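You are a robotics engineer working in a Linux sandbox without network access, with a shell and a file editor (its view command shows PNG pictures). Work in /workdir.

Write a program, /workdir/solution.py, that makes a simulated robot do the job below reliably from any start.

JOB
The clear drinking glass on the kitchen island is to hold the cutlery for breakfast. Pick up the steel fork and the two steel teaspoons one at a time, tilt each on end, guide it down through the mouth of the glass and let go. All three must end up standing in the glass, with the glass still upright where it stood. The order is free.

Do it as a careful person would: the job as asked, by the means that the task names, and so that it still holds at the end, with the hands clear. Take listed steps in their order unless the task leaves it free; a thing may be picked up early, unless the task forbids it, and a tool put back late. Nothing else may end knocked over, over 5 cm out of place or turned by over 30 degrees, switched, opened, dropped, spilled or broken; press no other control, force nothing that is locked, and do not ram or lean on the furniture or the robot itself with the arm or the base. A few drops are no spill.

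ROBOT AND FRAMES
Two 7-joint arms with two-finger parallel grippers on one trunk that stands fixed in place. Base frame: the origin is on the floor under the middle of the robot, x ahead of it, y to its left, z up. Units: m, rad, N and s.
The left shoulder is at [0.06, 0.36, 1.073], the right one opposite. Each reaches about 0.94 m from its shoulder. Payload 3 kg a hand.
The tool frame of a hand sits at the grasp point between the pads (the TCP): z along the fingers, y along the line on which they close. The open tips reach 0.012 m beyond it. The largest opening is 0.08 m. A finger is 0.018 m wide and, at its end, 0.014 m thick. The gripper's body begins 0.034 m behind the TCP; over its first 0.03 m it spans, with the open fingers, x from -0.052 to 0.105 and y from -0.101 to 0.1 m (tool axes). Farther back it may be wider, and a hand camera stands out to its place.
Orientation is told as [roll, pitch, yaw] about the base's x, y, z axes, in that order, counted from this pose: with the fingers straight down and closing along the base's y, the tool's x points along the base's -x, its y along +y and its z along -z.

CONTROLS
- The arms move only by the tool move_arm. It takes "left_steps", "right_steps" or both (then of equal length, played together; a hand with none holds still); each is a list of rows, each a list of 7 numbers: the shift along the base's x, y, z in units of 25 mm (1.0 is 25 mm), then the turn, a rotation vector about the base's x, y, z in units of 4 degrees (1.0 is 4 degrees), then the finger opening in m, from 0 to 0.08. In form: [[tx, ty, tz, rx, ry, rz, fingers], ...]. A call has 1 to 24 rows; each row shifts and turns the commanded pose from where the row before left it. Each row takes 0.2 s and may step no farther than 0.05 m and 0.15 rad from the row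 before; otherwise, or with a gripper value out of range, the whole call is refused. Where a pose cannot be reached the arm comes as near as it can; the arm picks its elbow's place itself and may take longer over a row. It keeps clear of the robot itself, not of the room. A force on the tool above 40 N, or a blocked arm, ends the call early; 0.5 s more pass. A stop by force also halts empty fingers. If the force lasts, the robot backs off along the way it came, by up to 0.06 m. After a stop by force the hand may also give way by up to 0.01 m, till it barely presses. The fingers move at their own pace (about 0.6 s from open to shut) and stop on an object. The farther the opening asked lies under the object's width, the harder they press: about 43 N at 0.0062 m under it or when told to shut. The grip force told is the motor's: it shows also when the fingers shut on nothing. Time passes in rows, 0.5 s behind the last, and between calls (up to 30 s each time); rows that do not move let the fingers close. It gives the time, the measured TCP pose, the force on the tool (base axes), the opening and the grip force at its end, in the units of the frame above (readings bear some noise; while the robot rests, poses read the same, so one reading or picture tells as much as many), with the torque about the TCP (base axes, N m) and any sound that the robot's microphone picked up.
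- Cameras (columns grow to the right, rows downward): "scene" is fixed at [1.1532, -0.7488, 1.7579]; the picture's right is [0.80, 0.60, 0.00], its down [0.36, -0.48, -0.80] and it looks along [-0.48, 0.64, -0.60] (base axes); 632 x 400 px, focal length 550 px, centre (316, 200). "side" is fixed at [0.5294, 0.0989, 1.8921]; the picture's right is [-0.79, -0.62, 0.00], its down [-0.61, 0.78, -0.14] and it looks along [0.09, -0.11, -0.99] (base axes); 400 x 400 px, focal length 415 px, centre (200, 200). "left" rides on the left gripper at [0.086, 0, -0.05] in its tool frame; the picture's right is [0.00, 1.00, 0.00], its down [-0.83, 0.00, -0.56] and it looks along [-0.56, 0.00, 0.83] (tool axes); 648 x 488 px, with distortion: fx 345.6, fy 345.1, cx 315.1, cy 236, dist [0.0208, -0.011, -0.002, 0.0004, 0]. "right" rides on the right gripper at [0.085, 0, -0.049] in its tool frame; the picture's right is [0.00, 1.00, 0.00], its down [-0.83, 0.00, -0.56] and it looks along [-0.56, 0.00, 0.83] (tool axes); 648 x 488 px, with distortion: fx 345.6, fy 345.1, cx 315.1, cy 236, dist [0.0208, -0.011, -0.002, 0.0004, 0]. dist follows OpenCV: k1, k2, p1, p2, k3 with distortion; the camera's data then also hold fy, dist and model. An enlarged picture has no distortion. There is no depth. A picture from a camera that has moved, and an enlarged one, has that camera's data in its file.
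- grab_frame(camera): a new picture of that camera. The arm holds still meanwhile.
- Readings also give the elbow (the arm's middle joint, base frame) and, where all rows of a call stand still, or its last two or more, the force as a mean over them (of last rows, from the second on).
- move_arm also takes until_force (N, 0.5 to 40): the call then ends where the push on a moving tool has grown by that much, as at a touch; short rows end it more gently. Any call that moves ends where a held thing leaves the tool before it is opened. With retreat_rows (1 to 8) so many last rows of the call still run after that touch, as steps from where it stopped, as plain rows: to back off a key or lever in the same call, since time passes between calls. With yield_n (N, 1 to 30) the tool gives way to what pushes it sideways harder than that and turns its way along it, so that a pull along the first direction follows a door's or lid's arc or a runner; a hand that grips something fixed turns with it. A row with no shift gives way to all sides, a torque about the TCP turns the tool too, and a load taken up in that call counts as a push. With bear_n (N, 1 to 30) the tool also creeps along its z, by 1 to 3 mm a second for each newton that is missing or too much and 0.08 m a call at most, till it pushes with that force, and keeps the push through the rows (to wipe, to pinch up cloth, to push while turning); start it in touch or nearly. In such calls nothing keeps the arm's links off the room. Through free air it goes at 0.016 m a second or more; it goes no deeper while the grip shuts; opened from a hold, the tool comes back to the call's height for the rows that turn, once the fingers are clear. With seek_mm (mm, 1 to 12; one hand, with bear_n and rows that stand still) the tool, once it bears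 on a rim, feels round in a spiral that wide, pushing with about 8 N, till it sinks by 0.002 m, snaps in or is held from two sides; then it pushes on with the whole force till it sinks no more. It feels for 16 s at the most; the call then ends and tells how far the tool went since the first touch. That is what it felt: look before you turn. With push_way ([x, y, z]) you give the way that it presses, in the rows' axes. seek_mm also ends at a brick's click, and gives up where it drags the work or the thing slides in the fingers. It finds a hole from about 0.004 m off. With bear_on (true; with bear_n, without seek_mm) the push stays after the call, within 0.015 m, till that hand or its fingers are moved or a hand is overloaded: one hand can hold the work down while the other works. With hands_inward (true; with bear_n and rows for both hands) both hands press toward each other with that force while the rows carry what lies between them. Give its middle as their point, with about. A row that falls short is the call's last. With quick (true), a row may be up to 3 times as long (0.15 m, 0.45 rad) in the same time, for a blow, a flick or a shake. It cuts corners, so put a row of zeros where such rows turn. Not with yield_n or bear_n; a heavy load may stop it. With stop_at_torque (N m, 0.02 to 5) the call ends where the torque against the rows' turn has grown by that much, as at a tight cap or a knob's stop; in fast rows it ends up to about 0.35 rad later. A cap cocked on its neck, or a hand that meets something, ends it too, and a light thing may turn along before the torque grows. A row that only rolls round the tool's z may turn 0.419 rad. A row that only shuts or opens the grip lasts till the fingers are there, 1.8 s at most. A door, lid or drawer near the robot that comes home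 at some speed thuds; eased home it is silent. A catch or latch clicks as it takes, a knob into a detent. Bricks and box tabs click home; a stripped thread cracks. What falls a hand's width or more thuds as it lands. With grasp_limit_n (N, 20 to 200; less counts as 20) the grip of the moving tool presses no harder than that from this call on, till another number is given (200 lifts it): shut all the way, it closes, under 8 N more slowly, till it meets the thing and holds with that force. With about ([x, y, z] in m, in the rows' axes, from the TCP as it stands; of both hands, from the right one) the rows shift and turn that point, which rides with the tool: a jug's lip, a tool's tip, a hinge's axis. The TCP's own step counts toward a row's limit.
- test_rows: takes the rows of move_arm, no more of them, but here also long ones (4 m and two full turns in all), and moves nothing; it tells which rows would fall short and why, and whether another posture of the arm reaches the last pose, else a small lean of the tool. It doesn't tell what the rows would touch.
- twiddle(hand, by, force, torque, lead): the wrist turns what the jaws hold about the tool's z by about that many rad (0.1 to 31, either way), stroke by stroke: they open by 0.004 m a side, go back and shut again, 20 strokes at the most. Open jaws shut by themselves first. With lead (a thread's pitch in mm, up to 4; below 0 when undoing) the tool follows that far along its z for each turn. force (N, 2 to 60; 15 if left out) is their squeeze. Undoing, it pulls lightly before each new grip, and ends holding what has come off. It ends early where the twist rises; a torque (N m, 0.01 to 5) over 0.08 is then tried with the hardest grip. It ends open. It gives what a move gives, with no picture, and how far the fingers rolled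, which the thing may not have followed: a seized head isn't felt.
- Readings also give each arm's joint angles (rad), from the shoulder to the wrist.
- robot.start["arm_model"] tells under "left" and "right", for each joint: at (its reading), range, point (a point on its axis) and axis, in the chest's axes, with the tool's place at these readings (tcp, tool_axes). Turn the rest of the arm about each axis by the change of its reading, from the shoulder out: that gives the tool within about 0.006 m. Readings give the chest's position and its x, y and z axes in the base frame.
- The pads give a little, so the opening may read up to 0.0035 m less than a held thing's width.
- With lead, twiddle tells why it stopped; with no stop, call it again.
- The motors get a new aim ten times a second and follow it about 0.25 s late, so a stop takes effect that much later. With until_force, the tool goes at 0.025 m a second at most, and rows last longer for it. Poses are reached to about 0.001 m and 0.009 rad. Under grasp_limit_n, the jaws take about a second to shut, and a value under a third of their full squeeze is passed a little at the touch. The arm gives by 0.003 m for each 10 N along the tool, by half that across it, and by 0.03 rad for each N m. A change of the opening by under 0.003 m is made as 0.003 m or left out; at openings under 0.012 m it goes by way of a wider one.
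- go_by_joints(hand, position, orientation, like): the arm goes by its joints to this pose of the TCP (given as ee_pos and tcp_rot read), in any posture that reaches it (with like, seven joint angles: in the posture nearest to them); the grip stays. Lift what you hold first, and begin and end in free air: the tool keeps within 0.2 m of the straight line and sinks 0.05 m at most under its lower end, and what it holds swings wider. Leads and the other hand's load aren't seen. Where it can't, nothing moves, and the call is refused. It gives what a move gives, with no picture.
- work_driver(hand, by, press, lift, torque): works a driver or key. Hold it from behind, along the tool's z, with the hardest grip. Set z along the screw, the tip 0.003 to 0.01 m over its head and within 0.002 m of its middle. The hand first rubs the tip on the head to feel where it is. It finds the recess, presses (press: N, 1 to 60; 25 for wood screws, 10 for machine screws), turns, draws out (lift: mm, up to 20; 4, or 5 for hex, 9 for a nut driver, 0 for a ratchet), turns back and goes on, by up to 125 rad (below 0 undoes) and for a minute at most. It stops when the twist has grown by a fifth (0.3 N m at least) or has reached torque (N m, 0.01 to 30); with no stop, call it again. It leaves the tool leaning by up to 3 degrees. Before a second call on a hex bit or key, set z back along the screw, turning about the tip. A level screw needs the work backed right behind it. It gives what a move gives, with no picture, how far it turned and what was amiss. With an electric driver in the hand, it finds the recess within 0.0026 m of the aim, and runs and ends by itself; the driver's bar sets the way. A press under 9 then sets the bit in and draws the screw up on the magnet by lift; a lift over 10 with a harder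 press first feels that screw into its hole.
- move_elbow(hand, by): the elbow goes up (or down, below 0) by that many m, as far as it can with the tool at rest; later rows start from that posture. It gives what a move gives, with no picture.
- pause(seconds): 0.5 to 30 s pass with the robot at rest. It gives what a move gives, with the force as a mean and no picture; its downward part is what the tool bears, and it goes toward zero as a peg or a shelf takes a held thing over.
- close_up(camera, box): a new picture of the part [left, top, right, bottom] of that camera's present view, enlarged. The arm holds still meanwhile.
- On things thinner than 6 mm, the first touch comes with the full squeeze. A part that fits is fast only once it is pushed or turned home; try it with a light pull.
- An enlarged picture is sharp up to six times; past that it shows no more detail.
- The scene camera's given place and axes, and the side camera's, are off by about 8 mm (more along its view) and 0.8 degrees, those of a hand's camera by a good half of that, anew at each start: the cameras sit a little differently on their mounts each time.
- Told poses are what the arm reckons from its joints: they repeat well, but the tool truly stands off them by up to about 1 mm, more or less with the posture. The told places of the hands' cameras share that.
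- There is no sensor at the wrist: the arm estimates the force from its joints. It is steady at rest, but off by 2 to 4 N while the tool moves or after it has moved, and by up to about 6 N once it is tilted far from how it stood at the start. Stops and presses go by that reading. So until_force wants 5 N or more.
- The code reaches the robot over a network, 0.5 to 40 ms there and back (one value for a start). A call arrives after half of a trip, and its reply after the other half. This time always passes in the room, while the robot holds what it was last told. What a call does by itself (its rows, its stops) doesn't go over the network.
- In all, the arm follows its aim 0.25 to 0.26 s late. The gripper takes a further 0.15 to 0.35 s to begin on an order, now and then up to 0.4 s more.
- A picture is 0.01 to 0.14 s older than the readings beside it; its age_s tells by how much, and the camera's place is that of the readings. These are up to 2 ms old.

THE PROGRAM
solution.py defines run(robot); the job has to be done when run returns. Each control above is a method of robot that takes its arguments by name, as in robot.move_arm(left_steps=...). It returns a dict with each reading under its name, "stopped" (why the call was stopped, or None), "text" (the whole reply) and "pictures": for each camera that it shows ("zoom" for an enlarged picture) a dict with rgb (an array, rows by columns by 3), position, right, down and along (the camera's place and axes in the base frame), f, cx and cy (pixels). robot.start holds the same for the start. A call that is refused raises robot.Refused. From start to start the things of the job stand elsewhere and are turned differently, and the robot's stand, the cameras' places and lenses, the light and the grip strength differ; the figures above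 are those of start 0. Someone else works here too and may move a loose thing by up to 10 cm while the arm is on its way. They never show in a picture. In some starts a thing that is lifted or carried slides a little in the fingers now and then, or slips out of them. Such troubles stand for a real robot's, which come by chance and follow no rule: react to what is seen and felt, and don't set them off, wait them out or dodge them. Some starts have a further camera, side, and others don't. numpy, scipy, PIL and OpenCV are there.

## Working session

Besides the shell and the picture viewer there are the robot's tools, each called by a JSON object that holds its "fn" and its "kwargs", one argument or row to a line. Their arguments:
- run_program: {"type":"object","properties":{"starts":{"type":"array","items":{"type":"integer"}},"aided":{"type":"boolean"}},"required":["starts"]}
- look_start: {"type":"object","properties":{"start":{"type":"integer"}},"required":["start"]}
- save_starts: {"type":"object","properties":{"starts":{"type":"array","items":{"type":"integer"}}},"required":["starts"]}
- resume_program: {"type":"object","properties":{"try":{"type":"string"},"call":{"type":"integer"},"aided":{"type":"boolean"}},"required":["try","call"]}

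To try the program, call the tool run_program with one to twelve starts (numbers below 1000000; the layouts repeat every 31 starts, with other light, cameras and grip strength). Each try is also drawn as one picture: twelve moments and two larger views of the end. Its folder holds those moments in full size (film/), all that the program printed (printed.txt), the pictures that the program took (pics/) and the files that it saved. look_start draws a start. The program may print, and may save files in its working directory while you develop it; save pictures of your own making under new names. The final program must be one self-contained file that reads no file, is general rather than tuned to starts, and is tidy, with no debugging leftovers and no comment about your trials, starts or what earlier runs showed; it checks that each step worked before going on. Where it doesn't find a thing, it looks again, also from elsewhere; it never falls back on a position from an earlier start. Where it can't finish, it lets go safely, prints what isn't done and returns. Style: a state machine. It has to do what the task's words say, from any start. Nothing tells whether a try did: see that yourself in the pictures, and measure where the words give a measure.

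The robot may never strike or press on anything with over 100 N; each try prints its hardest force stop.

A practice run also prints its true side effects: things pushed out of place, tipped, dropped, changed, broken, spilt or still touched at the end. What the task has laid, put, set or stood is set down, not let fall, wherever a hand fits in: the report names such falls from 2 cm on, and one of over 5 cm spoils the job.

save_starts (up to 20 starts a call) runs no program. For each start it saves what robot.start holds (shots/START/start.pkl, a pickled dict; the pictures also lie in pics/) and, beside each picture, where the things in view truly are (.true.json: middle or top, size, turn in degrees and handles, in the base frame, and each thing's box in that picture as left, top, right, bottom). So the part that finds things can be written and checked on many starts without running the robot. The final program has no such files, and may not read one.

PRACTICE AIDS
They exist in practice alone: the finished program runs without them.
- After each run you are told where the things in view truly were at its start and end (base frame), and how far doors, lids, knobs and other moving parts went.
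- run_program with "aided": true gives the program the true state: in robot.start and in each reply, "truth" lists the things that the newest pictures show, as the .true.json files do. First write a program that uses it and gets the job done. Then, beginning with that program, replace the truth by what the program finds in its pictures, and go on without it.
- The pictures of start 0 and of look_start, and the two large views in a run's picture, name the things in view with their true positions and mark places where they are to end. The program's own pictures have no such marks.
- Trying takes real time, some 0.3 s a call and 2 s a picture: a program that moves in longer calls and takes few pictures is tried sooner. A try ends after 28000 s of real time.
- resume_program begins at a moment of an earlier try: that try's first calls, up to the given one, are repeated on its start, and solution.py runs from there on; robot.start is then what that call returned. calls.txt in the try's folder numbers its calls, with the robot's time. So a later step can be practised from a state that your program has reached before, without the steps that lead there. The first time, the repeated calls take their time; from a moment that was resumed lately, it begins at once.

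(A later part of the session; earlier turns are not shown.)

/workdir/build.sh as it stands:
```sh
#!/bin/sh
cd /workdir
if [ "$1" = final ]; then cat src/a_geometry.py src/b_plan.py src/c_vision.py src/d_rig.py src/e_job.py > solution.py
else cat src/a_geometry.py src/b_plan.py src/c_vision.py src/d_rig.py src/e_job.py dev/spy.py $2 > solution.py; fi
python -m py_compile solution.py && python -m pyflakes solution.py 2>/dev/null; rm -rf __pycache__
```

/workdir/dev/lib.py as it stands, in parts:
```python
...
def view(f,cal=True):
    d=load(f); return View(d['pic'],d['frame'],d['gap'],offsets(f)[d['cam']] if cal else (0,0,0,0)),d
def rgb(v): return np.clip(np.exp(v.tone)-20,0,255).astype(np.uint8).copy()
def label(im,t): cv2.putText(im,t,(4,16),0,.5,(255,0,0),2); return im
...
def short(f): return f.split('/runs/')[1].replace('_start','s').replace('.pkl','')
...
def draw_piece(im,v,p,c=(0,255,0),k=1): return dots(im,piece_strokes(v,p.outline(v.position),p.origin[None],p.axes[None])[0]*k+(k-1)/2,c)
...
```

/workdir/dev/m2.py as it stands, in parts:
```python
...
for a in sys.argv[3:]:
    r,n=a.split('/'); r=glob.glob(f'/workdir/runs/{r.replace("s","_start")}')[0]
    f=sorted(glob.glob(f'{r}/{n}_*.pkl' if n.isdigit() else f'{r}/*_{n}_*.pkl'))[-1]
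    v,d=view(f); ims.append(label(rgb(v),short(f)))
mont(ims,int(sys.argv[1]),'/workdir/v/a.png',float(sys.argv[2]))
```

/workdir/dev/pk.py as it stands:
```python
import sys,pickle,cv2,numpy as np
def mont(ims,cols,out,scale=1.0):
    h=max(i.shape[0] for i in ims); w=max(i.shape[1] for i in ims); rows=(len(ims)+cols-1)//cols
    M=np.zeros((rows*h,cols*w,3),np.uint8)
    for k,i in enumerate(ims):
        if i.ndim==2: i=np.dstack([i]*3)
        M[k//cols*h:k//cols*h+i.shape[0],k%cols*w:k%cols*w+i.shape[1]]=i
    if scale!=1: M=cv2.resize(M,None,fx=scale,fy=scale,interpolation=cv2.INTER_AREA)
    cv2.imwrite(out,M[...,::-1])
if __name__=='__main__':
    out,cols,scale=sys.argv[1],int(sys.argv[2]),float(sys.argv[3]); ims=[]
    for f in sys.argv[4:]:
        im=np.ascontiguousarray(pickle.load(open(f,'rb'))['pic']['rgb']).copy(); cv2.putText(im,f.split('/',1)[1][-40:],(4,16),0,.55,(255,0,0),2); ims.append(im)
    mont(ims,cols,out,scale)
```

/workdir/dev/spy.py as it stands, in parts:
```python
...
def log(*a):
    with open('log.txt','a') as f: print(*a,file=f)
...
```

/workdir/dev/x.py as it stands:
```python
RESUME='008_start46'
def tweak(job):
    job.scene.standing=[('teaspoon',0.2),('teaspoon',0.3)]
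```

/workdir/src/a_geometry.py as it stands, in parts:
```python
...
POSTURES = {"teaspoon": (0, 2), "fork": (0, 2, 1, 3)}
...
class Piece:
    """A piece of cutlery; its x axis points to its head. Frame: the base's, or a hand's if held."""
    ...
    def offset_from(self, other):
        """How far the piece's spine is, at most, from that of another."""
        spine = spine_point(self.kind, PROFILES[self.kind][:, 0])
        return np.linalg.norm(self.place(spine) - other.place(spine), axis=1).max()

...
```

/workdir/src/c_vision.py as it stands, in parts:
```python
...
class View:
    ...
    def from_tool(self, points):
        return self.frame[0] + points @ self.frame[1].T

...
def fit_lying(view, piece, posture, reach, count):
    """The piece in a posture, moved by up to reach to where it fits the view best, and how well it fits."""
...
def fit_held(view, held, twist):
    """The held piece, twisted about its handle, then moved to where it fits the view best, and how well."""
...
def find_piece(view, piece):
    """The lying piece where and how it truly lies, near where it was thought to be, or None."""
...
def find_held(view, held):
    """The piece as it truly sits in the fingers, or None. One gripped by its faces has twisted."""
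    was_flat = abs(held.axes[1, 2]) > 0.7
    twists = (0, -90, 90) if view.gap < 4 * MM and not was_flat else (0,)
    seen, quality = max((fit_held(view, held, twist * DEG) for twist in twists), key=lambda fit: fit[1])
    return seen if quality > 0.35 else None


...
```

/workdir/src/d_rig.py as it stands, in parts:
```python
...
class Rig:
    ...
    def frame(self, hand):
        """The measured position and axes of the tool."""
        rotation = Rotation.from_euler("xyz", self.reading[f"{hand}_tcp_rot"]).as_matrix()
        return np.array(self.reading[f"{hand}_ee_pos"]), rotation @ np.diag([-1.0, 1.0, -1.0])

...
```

{"fn": "resume_program", "kwargs": {
  "try": "008_start46",
  "call": 420,
  "aided": true
}}

```text
start 46: the program crashed; ended at 664 s after 0 calls; force stops 1, the hardest at 40 N; side effects: none; picture: runs/009_start46/film.png
truly, at the start (base frame, m): fork middle [0.676, 0.112, 0.921], turned 21.0 degrees; tumbler middle [0.9, -0.185, 0.956], turned 175.0 degrees; teaspoon middle [0.751, -0.261, 0.917], turned 45.0 degrees; teaspoon middle [0.636, -0.083, 0.917], turned 46.0 degrees
truly, at the end (base frame, m): fork middle [0.837, -0.121, 0.921], turned -136.0 degrees; tumbler middle [0.9, -0.185, 0.956], turned 175.0 degrees; teaspoon middle [0.912, -0.18, 0.977], turned -172.0 degrees; teaspoon middle [0.922, -0.192, 0.981], turned -151.0 degrees
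truly, parts that move: island right drawer slides from 0 (shut) to 360 (open) mm: 0 at the start, 0 to 0 on the way, 0 at the end; island middle top drawer slides from 0 (shut) to 360 (open) mm: 0 at the start, 0 to 0 on the way, 0 at the end; island middle second drawer slides from 0 (shut) to 360 (open) mm: 0 at the start, 0 to 0 on the way, 0 at the end
Traceback (most recent call last):
  File "solution.py", line 1594, in run
    job.run()
    ~~~~~~~^^
  File "solution.py", line 1258, in run
    state = state()
  File "solution.py", line 1592, in wrapped
    return f()
  File "solution.py", line 1368, in survey
    self.send_to(hand, lookout[hand])
    ~~~~~~~~~~~~^^^^^^^^^^^^^^^^^^^^^
  File "solution.py", line 1276, in send_to
    if np.abs(rig.aim[hand] - station).max() > 5 * MM and not self.travel(hand, station):
                                                              ~~~~~~~~~~~^^^^^^^^^^^^^^^
  File "solution.py", line 1266, in travel
    levels = [scene.top() + 30 * MM, scene.top() + 120 * MM]
              ~~~~~~~~~^^
  File "solution.py", line 443, in top
    return max([WORKTOP_HEIGHT + GLASS_HEIGHT] + [piece.points()[:, 2].max() for piece in self.contents()])
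                                                                                          ~~~~~~~~~~~~~^^
  File "solution.py", line 428, in contents
    return [standing_piece(kind, self.glass, azimuth, 6 * MM * layer)
            ~~~~~~~~~~~~~~^^^^^^^^^^^^^^^^^^^^^^^^^^^^^^^^^^^^^^^^^^^
  File "solution.py", line 214, in standing_piece
    foot = (glass - (GLASS_INSIDE[0] - 2 * MM) * direction(azimuth)
            ~~~~~~^~~~~~~~~~~~~~~~~~~~~~~~~~~~~~~~~~~~~~~~~~~~~~~~~
TypeError: unsupported operand type(s) for -: 'NoneType' and 'float'
```

```bash
cd /workdir; echo "    job.scene.glass=np.array([.9,-.185,.91])" >> dev/x.py; ./build.sh dev dev/x.py; cat > dev/lg.sh <<'E'
#!/bin/sh
grep "STATE approach\|truth\|STATE put_back\|STATE lower\|STATE drag\|STATE back_off\|STATE look\|STATE fin\|STOP" /workdir/runs/$1/log.txt | grep -v "as was asked" | sed 's/STOP in row.*hand): /!/; s/F=\[[^]]*\]//; s/  */ /g' | cut -c1-${2:-130}
E
chmod +x dev/lg.sh
```

```text
(no output)
```

{"fn": "resume_program", "kwargs": {
  "try": "008_start46",
  "call": 420,
  "aided": true
}}

```text
start 46: the program ran to its end; ended at 1302 s after 352 calls; force stops 0; side effects: none; picture: runs/010_start46/film.png
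truly, at the start (base frame, m): fork middle [0.676, 0.112, 0.921], turned 21.0 degrees; tumbler middle [0.9, -0.185, 0.956], turned 175.0 degrees; teaspoon middle [0.751, -0.261, 0.917], turned 45.0 degrees; teaspoon middle [0.636, -0.083, 0.917], turned 46.0 degrees
truly, at the end (base frame, m): fork middle [0.925, -0.174, 1.003], turned -158.0 degrees; tumbler middle [0.9, -0.185, 0.956], turned 175.0 degrees; teaspoon middle [0.924, -0.17, 0.985], turned 164.0 degrees; teaspoon middle [0.928, -0.193, 0.986], turned -147.0 degrees
truly, parts that move: island middle top drawer slides from 0 (shut) to 360 (open) mm: 0 at the start, 0 to 0 on the way, 0 at the end; island right drawer slides from 0 (shut) to 360 (open) mm: 0 at the start, 0 to 0 on the way, 0 at the end; island middle second drawer slides from 0 (shut) to 360 (open) mm: 0 at the start, 0 to 0 on the way, 0 at the end
Done: the fork and both teaspoons stand in the glass.
```

```bash
cd /workdir; dev/lg.sh 010_start46 110 | grep -v "back_off\|put_back" | head -70; grep -A7 "STATE drag" runs/010_start46/log.txt | head -9 | cut -c1-150
```

```text
 truth ('fork', (0.837, -0.121, 0.921), -136.0, 0)
 truth ('teaspoon', (0.912, -0.18, 0.977), -172.0, 54)
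 truth ('teaspoon', (0.922, -0.192, 0.981), -151.0, 60)
 truth ('tumbler', (0.9, -0.185, 0.956), 175.0, 0)
STATE approach fork [ 0.842 -0.122] -136 P0 right s=10 f=90 l=40 r=0 c=3.79 o=0 -> [ 0.77297009 -0.06420626] -
STATE drag 
 truth ('fork', (0.772, -0.064, 0.921), -136.0, 0)
STATE approach fork [ 0.776 -0.066] -136 P0 right s=-10 f=0 l=-15 r=0 c=1.00 o=24 -> [ 0.67913707 -0.11510609]
STATE approach fork [ 0.78 -0.068] -140 P0 right s=-10 f=0 l=-15 r=0 c=1.16 o=24 -> [ 0.67913707 -0.11510609] 
STATE approach fork [ 0.78 -0.067] -139 P0 right s=-10 f=0 l=-15 r=0 c=1.15 o=24 -> [ 0.67913707 -0.11510609] 
STATE approach fork [ 0.781 -0.067] -139 P0 right s=-10 f=0 l=-15 r=0 c=1.17 o=24 -> [ 0.67913707 -0.11510609]
STATE approach fork [ 0.781 -0.067] -139 P0 right s=-10 f=0 l=-15 r=0 c=1.16 o=24 -> [ 0.67913707 -0.11510609]
STATE approach fork [ 0.777 -0.065] -135 P0 right s=-10 f=0 l=-15 r=0 c=1.01 o=24 -> [ 0.67913707 -0.11510609]
STATE approach fork [ 0.781 -0.067] -139 P0 right s=-10 f=0 l=-15 r=0 c=1.15 o=24 -> [ 0.67913707 -0.11510609]
STATE approach fork [ 0.781 -0.067] -139 P0 right s=-10 f=0 l=-15 r=0 c=1.16 o=24 -> [ 0.67913707 -0.11510609]
STATE approach fork [ 0.78 -0.068] -139 P0 right s=-10 f=0 l=-15 r=0 c=1.15 o=24 -> [ 0.67913707 -0.11510609] 
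STATE approach fork [ 0.781 -0.067] -139 P0 right s=-10 f=0 l=-15 r=0 c=1.17 o=24 -> [ 0.67913707 -0.11510609]
STATE approach fork [ 0.777 -0.065] -136 P0 right s=-10 f=0 l=-15 r=0 c=1.01 o=24 -> [ 0.67913707 -0.11510609]
STATE approach fork [ 0.78 -0.067] -139 P0 right s=-10 f=0 l=-15 r=0 c=1.15 o=24 -> [ 0.67913707 -0.11510609] 
STATE approach fork [ 0.781 -0.067] -139 P0 right s=-10 f=0 l=-15 r=0 c=1.16 o=24 -> [ 0.67913707 -0.11510609]
STATE approach fork [ 0.781 -0.068] -140 P0 right s=-10 f=0 l=-15 r=0 c=1.17 o=24 -> [ 0.67913707 -0.11510609]
STATE approach fork [ 0.78 -0.068] -140 P0 right s=-10 f=0 l=-15 r=0 c=1.16 o=24 -> [ 0.67913707 -0.11510609] 
STATE approach fork [ 0.78 -0.067] -139 P0 right s=-10 f=0 l=-15 r=0 c=1.15 o=24 -> [ 0.67913707 -0.11510609] 
STATE approach fork [ 0.781 -0.068] -139 P0 right s=-10 f=0 l=-15 r=0 c=1.18 o=24 -> [ 0.67913707 -0.11510609]
STATE approach fork [ 0.781 -0.068] -139 P0 right s=-10 f=0 l=-15 r=0 c=1.18 o=24 -> [ 0.67913707 -0.11510609]
 [279] t=1187.4 r move n=9 [ 0.6766 -0.0995 0.954 ] h=-80 l=-15 r=0 gap=0.0 | fork in tool [ 23 -10 28] pitch 
 truth ('fork', (0.689, -0.112, 0.921), -84.0, 0)
STATE approach fork [ 0.692 -0.112] -84 P0 right s=-25 f=0 l=34 r=0 c=0.02 o=28 
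 [300] t=1223.3 r move n=22 [ 0.7268 -0.0982 1.0054] h=-108 l=16 r=0 gap=0.0 !the held thing left the tool; th
 truth ('fork', (0.707, -0.092, 0.921), -102.0, 0)
STATE approach fork [ 0.711 -0.092] -102 P0 right s=-10 f=0 l=20 r=0 c=0.23 o=24 -> [ 0.67913707 -0.11510609] 
 truth ('fork', (0.679, -0.116, 0.921), -80.0, 0)
STATE approach fork [ 0.679 -0.115] -80 P0 right s=-25 f=0 l=34 r=0 c=0.01 o=28 
STATE lower 
 truth ('fork', (0.925, -0.174, 1.003), -158.0, 60)
 truth ('teaspoon', (0.924, -0.17, 0.985), 164.0, 69)
 truth ('teaspoon', (0.928, -0.193, 0.986), -147.0, 74)
STATE finish 
STATE drag 
  [12] t=686.8 r move n=3 [ 0.8312 -0.1277  0.9437] h=-46 l=40 r=0 gap=0.0 F=[-0.4, -1.6, 2.1] | fork in tool [-15  -9  17] pitch 40  
  [13] t=689.9 r move n=13 [ 0.8316 -0.1269  0.9372] h=-46 l=40 r=0 gap=0.0 F=[-0.2, -1.8, 1.1] | fork in tool [-11  -8  12] pitch 40 STOP in row 13 (
  [14] t=690.9 r move n=2 [ 0.8316 -0.1269  0.937 ] h=-46 l=40 r=0 gap=0.0 F=[-0.3, -2.2, 3.5] | fork in tool [-11  -8  12] pitch 40  
  [15] t=695.0 r move n=18 [ 0.7668 -0.0702  0.9367] h=-46 l=40 r=0 gap=0.0 F=[1.2, -2.0, 5.3] | fork in tool [-10  -8  12] pitch 40  
STATE back_off 
  [16] t=695.7 r move n=1 [ 0.7667 -0.0701  0.9367] h=-46 l=40 r=0 gap=0.0 F=[1.3, -1.7, 5.3] | fork in tool [-10  -8  12] pitch 40  
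  [17] t=697.0 r move n=4 [ 0.7664 -0.0701  0.9746] h=-46 l=40 r=0 gap=0.0 F=[-0.8, -0.9, -0.3]  
```

```bash
cd /workdir/dev; ls ../runs/010_start46 | sed -n 6,16p | tr '\n' ' '; cat > m3.py <<'E'
from lib import *
ims=[]
for a in sys.argv[3:]:
    r,n=a.split('/'); r=glob.glob(f'/workdir/runs/{r.replace("s","_start")}')[0]
    f=sorted(glob.glob(f'{r}/{n}_*.pkl' if n.isdigit() else f'{r}/*_{n}_*.pkl'))[-1]
    v,d=view(f); im=rgb(v); tx=''
    if d['held'] is not None:
        h=Piece(*d['held'][:3]); p=find_held(v,h); q=fit_held(v,h,0)[1]; tx=f'{q:.2f}'
        if p: draw_piece(im,v,Piece(p.kind,v.from_tool(p.origin),v.frame[1]@p.axes)); tx+=f' {p.offset_from(h)*1e3:.0f}mm'
    else:
        g=Piece(*d['piece'][:3]); p=find_piece(v,g); q=[fit_lying(v,g,k,.02,3000)[1] for k in POSTURES[g.kind]]; tx=str(np.round(q,2))
        draw_piece(im,v,g,(255,255,0))
        if p: draw_piece(im,v,p); tx+=f' P{p.posture} {p.offset_from(g)*1e3:.0f}mm'
    ims.append(label(im,short(f)[:18]+' '+tx))
mont(ims,int(sys.argv[1]),'/workdir/v/a.png',float(sys.argv[2]))
E
python m3.py 2 1 010s46/007 010s46/008 010s46/011 010s46/012
```

```text
005_survey_left.pkl 006_survey_right.pkl 007_approach_right.pkl 008_descend_right.pkl 009_survey_left.pkl 010_survey_right.pkl 011_approach_right.pkl 012_descend_right.pkl 013_survey_left.pkl 014_survey_right.pkl 015_approach_right.pkl 
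```

View /workdir/v/a.png

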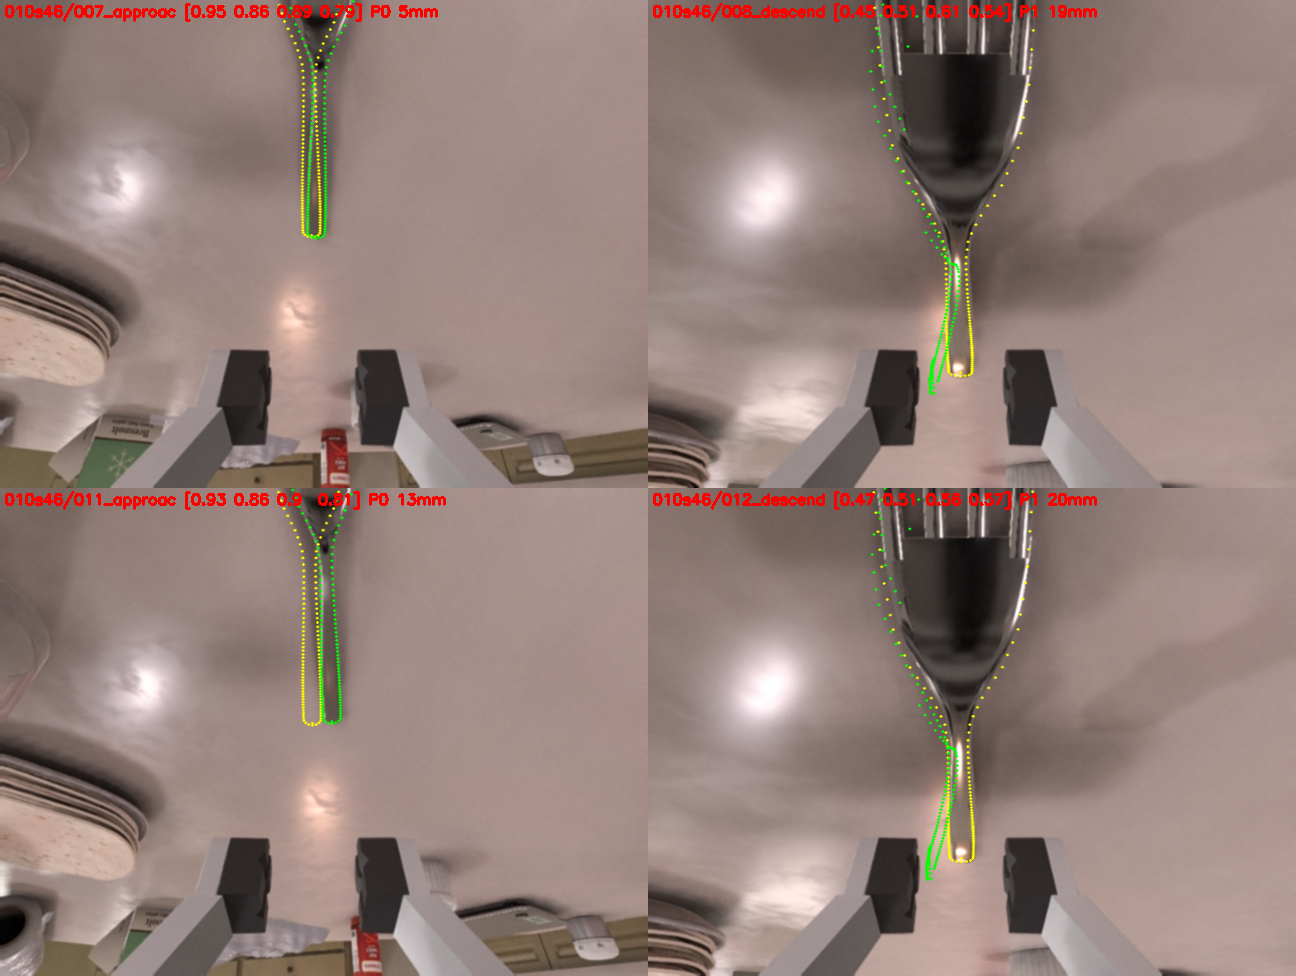

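```bash
cd /workdir && cat build.sh && wc -l src/*.py && cat src/e_job.py
```

```text
#!/bin/sh
cd /workdir
if [ "$1" = final ]; then cat src/a_geometry.py src/b_plan.py src/c_vision.py src/d_rig.py src/e_job.py > solution.py
else cat src/a_geometry.py src/b_plan.py src/c_vision.py src/d_rig.py src/e_job.py dev/spy.py $2 > solution.py; fi
python -m py_compile solution.py && python -m pyflakes solution.py 2>/dev/null; rm -rf __pycache__
  355 src/a_geometry.py
  360 src/b_plan.py
  396 src/c_vision.py
  105 src/d_rig.py
  322 src/e_job.py
 1538 total


# ------------------------------------------------------------------------------------- the job

SIDE = {"left": 1, "right": -1}
LOOKOUTS = [{hand: np.array([x, y * side, z, np.pi + swing * side, lean * DEG, 0]) for hand, side in SIDE.items()}
            for x, y, z, swing, lean in ((0.57, 0.19, 1.34, 0, -4), (0.60, 0.32, 1.30, -0.5, 0),
                                         (0.62, 0.22, 1.30, 0.4, 2))]
PARKING = {hand: np.array([0.42, 0.48 * side, 1.34, np.pi - 0.5 * side, 0, 0]) for hand, side in SIDE.items()}
HOVER_HEIGHT = 115 * MM
POISE_HEIGHT = 26 * MM
PATIENCE = 250      # states in a row without one more piece in the glass
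MOST_AIMS = 6
MOST_BLIND_LOOKS = 3


class Job:
    """The state machine: each state is a method that returns the next state, or None at the end."""

    def __init__(self, robot):
        self.rig = Rig(robot)
        self.scene = Scene()
        self.planner = Planner(self.rig.arms, self.scene)
        self.hand = "right"
        self.piece = None       # the piece being worked on, as it lay
        self.grip = None
        self.held = None        # that piece in the tool frame, while the hand has it
        self.release = None
        self.aims = 0           # at the glass, with the piece now held
        self.blind_looks = 0    # looks in a row that did not show the glass
        self.failures = []      # (hand, pose) of grips that came to nothing
        self.doubts = set()     # kinds that were let go in the glass but not seen there

    def run(self):
        state, idle, most_standing = self.survey, 0, 0
        while state is not None:
            idle += 1
            if len(self.scene.standing) > most_standing:
                idle, most_standing = 0, len(self.scene.standing)
            if idle > PATIENCE and state in (self.survey, self.choose):
                state = self.finish
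            state = state()

    # Helpers

    def travel(self, hand, goal):
        """Takes the hand to a pose by the first clear route that the arm can follow."""
        rig, scene = self.rig, self.scene
        held = self.held if hand == self.hand else None
        levels = [scene.top() + 30 * MM, scene.top() + 120 * MM]
        if held is not None:
            levels.insert(0, WORKTOP_HEIGHT + 30 * MM)
        for path in self.planner.routes(hand, rig.aim[hand], goal, levels, rig.opening[hand], held):
            if rig.reaches(hand, path):
                return rig.move({hand: path}, FREE_PACE if held is None else CARRY_PACE)
        return False

    def send_to(self, hand, station):
        rig = self.rig
        if np.abs(rig.aim[hand] - station).max() > 5 * MM and not self.travel(hand, station):
            rig.move({hand: self.planner.lifted(hand, rig.aim[hand], self.scene.top() + 80 * MM)}, CARRY_PACE)
            rig.untangle(hand, station)

    def make_room(self):
        other = HANDS[1 - HANDS.index(self.hand)]
        self.send_to(other, PARKING[other])

    def grip_pose(self, piece):
        return self.rig.arms[self.hand].unwound(self.grip.pose_on(piece))

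    def has_failed(self, grip, piece):
        pose = grip.pose_on(piece)
        return sum(hand == grip.hand and np.linalg.norm(pose[:3] - other[:3]) < 6 * MM
                   and np.abs(wrap(pose[3:] - other[3:])).max() < 0.1 for hand, other in self.failures) >= 2

    def note_failure(self):
        self.failures.append((self.hand, self.grip_pose(self.piece)))

    def see_piece(self):
        """Finds the piece anew with the hand camera; tells how far it is from where it was thought to be."""
        seen = find_piece(self.rig.look(self.hand), self.piece)
        if seen is None:
            return np.inf
        moved = seen.offset_from(self.piece)
        self.scene.lying = [seen if piece is self.piece else piece for piece in self.scene.lying]
        self.piece = seen
        return moved

    def see_glass(self):
        """Goes to where the hand camera sees into the glass and finds it anew; gives the view, or None."""
        hand, scene = self.hand, self.scene
        near = self.rig.aim[hand] if self.held is None else self.release
        for outlook in self.planner.outlooks(hand, near, self.held)[:4]:
            arrived = self.travel(hand, outlook)
            if self.held is not None and not self.rig.holds(hand):
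                return None
            if arrived:
                view = self.rig.look(hand)
                glass = find_glass(view, scene.glass)
                if glass is not None:
                    scene.glass = glass
                    return view
        return None

    def take_stock(self, view):
        """Notes how the pieces stand in the glass. Of two that nest, only the upper one shows."""
        scene, standing = self.scene, []
        for kind, wanted in WANTED.items():
            possible = wanted - sum(piece.kind == kind for piece in scene.lying)
            put_in = [azimuth for other, azimuth in scene.standing if other == kind][:possible]
            seen = find_standing(view, kind, scene.glass, possible, expected=bool(put_in))
            if seen:
                self.doubts.discard(kind)
            hidden = seen[:1] * (len(put_in) - len(seen)) if seen else put_in
            standing += [(kind, azimuth) for azimuth in seen + hidden]
        scene.standing = standing

    def touch_down(self, pose):
        """Lowers the hand from just over a pose till it meets the worktop; tells how far off the pose that is."""
        rig, hand = self.rig, self.hand
        for _ in range(3):
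            rig.move({hand: raised(pose, -6 * MM)}, TOUCH_PACE, until_force=5)
            height = rig.frame(hand)[0][2] - pose[2]
            if height < 2.5 * MM:
                break
        return height

    def set_down(self, place):
        """Lays the held piece on the worktop and lifts the hand off it."""
        rig, hand = self.rig, self.hand
        pose = self.grip_pose(place)
        if not self.travel(hand, raised(pose, 30 * MM)) or not rig.holds(hand):
            return False
        if not rig.move({hand: raised(pose, 5 * MM)}, CLOSE_PACE):
            return False
        self.touch_down(pose)
        self.let_go(self.grip.opening)
        return rig.move({hand: raised(rig.aim[hand], 40 * MM)}, CLOSE_PACE)

    def let_go(self, opening):
        self.rig.set_fingers(self.hand, opening)
        self.held = None

    # States

    def survey(self):
        """Looks over the worktop, from more places while something is unaccounted for."""
        scene, views, known = self.scene, [], self.scene.glass
        for lookout in LOOKOUTS:
            for hand in sorted(HANDS, key=lambda hand: hand != self.hand):
                self.rig.opening[hand] = RELEASE_OPENING
                self.send_to(hand, lookout[hand])
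            views += [self.rig.look(hand) for hand in HANDS]
            glass = survey_worktop(views, scene)
            if glass is not None and not scene.missing():
                break
        if glass is not None:
            if known is not None and np.linalg.norm(glass - known) < 15 * MM:
                return self.look_into_glass if scene.missing() or self.doubts else self.choose
            scene.glass = glass
        return self.finish if scene.glass is None else self.look_into_glass

    def look_into_glass(self):
        """Finds the glass's exact place and what stands in it, with the nearer hand or else the other."""
        for self.hand in sorted(HANDS, key=lambda hand: -SIDE[hand] * self.scene.glass[1]):
            self.make_room()
            view = self.see_glass()
            if view is not None:
                self.blind_looks = 0
                self.take_stock(view)
                return self.choose
        self.blind_looks += 1
        return self.survey if self.blind_looks < MOST_BLIND_LOOKS else self.finish

    def choose(self):
        """Picks a piece and a grip; the fork comes last, as it would stand in the hand's way."""
        for piece in sorted(self.scene.lying, key=lambda piece: piece.kind == "fork"):
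            for grip in self.planner.ways_to_take(piece):
                if not self.has_failed(grip, piece):
                    self.piece, self.grip, self.hand = piece, grip, grip.hand
                    return self.approach
        return self.finish

    def approach(self):
        self.make_room()
        self.rig.opening[self.hand] = self.grip.opening
        hover = self.planner.lifted(self.hand, self.grip_pose(self.piece), WORKTOP_HEIGHT + HOVER_HEIGHT)[0]
        if not self.travel(self.hand, hover):
            self.note_failure()
            return self.choose
        moved = self.see_piece()
        if np.isinf(moved):
            self.scene.mirages.append(self.piece)
            return self.survey
        return self.choose if moved > 15 * MM else self.descend

    def descend(self):
        pose = self.grip_pose(self.piece)
        path = np.array([raised(pose, 60 * MM), raised(pose, POISE_HEIGHT)])
        if self.rig.move({self.hand: path}, (15 * MM, 0.1)) and self.see_piece() < 12 * MM:
            return self.grasp if self.grip.opening else self.drag
        self.note_failure()
        return self.back_off

    def grasp(self):
        rig, hand, scene = self.rig, self.hand, self.scene
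        pose = self.grip_pose(self.piece)
        if not rig.move({hand: [raised(pose, POISE_HEIGHT), raised(pose, 5 * MM)]}, CLOSE_PACE):
            self.note_failure()
            return self.back_off
        self.touch_down(pose)
        rig.set_fingers(hand, 0.0)
        if not rig.holds(hand) or rig.gap(hand) > 2 * half_width(self.piece.kind, self.grip.along) + 4 * MM:
            self.note_failure()
            return self.back_off
        self.held = self.piece.into(*rig.frame(hand))
        self.aims = 0
        scene.lying = [piece for piece in scene.lying if piece is not self.piece]
        rig.move({hand: raised(rig.aim[hand], 30 * MM)}, CLOSE_PACE)
        if not rig.holds(hand):
            return self.back_off
        return self.lay_over if self.grip.target else self.carry

    def drag(self):
        rig, hand = self.rig, self.hand
        pose = self.grip_pose(self.piece)
        self.note_failure()
        if rig.move({hand: [raised(pose, POISE_HEIGHT), raised(pose, 5 * MM)]}, CLOSE_PACE):
            rig.move({hand: raised(pose, -8 * MM)}, TOUCH_PACE, until_force=5)
            shift = np.r_[self.grip.target.origin - self.piece.origin, 0, 0, 0]
            rig.move({hand: raised(rig.aim[hand], -1.5 * MM)}, TOUCH_PACE)
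            rig.move({hand: rig.aim[hand] + shift}, (5 * MM, 0.05))
        return self.back_off

    def lay_over(self):
        if not self.set_down(self.grip.target):
            return self.put_back
        self.scene.lying.append(self.grip.target)
        return self.choose

    def carry(self):
        """Brings the piece near the glass and looks at both."""
        self.aims += 1
        if self.aims > MOST_AIMS or not self.plan_release():
            return self.put_back
        view = self.see_glass()
        held = view and find_held(view, self.held)
        if held is None:
            return self.put_back
        self.held = held
        return self.tilt_on_end

    def plan_release(self):
        releases = self.planner.releases(self.hand, self.held)
        self.release = releases[0][1] if releases else None
        return bool(releases)

    def tilt_on_end(self):
        """Holds the piece on end over the mouth, and checks that it still sits in the fingers as it did."""
        rig, hand = self.rig, self.hand
        self.aims += 1
        if self.aims > MOST_AIMS or not self.plan_release():
            return self.put_back
        if not self.travel(hand, entry_poses(self.release, self.held, self.scene.glass)):
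            return self.put_back
        view = rig.look(hand)
        held = find_held(view, self.held)
        if held is None or glass_has_gone(view, self.scene.glass):
            return self.carry
        slid = held.offset_from(self.held)
        if slid < 4 * MM:
            return self.lower
        self.held = held
        return self.tilt_on_end

    def lower(self):
        rig, hand = self.rig, self.hand
        entry = rig.aim[hand]
        rig.move({hand: self.release}, CLOSE_PACE, until_force=10)
        if rig.holds(hand) and np.linalg.norm(rig.frame(hand)[0] - self.release[:3]) > 12 * MM:
            rig.move({hand: entry}, CLOSE_PACE)
            return self.carry
        self.scene.standing.append((self.held.kind, wrap(self.release[3] - np.pi)))
        self.doubts.add(self.held.kind)
        self.let_go(RELEASE_OPENING)
        rig.move({hand: entry}, (15 * MM, 0.1))
        return self.confirm

    def confirm(self):
        view = self.see_glass()
        if view is not None:
            self.take_stock(view)
        return self.survey

    def put_back(self):
        """Returns the piece to where it lay, if the hand still has it."""
        if self.rig.holds(self.hand):
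            self.note_failure()
            if self.set_down(self.piece):
                return self.survey
        return self.back_off

    def back_off(self):
        self.let_go(self.grip.opening)
        self.rig.move({self.hand: raised(self.rig.aim[self.hand], 40 * MM)}, CLOSE_PACE)
        return self.survey

    def finish(self):
        """Takes the hands clear and tells what, if anything, is not done."""
        scene = self.scene
        for hand in sorted(HANDS, key=lambda hand: hand != self.hand):
            self.send_to(hand, LOOKOUTS[0][hand])
        faults = (["the glass was not found"] * (scene.glass is None or self.blind_looks > 0)
                  + [f"a {piece.kind} still lies on the worktop" for piece in scene.lying]
                  + [f"a {kind} was not found" for kind in scene.missing()]
                  + [f"a {kind} was let go in the glass but not seen there" for kind in sorted(self.doubts)])
        print("Not done: " + "; ".join(faults) + "." if faults
              else "Done: the fork and both teaspoons stand in the glass.")


def run(robot):
    Job(robot).run()
```

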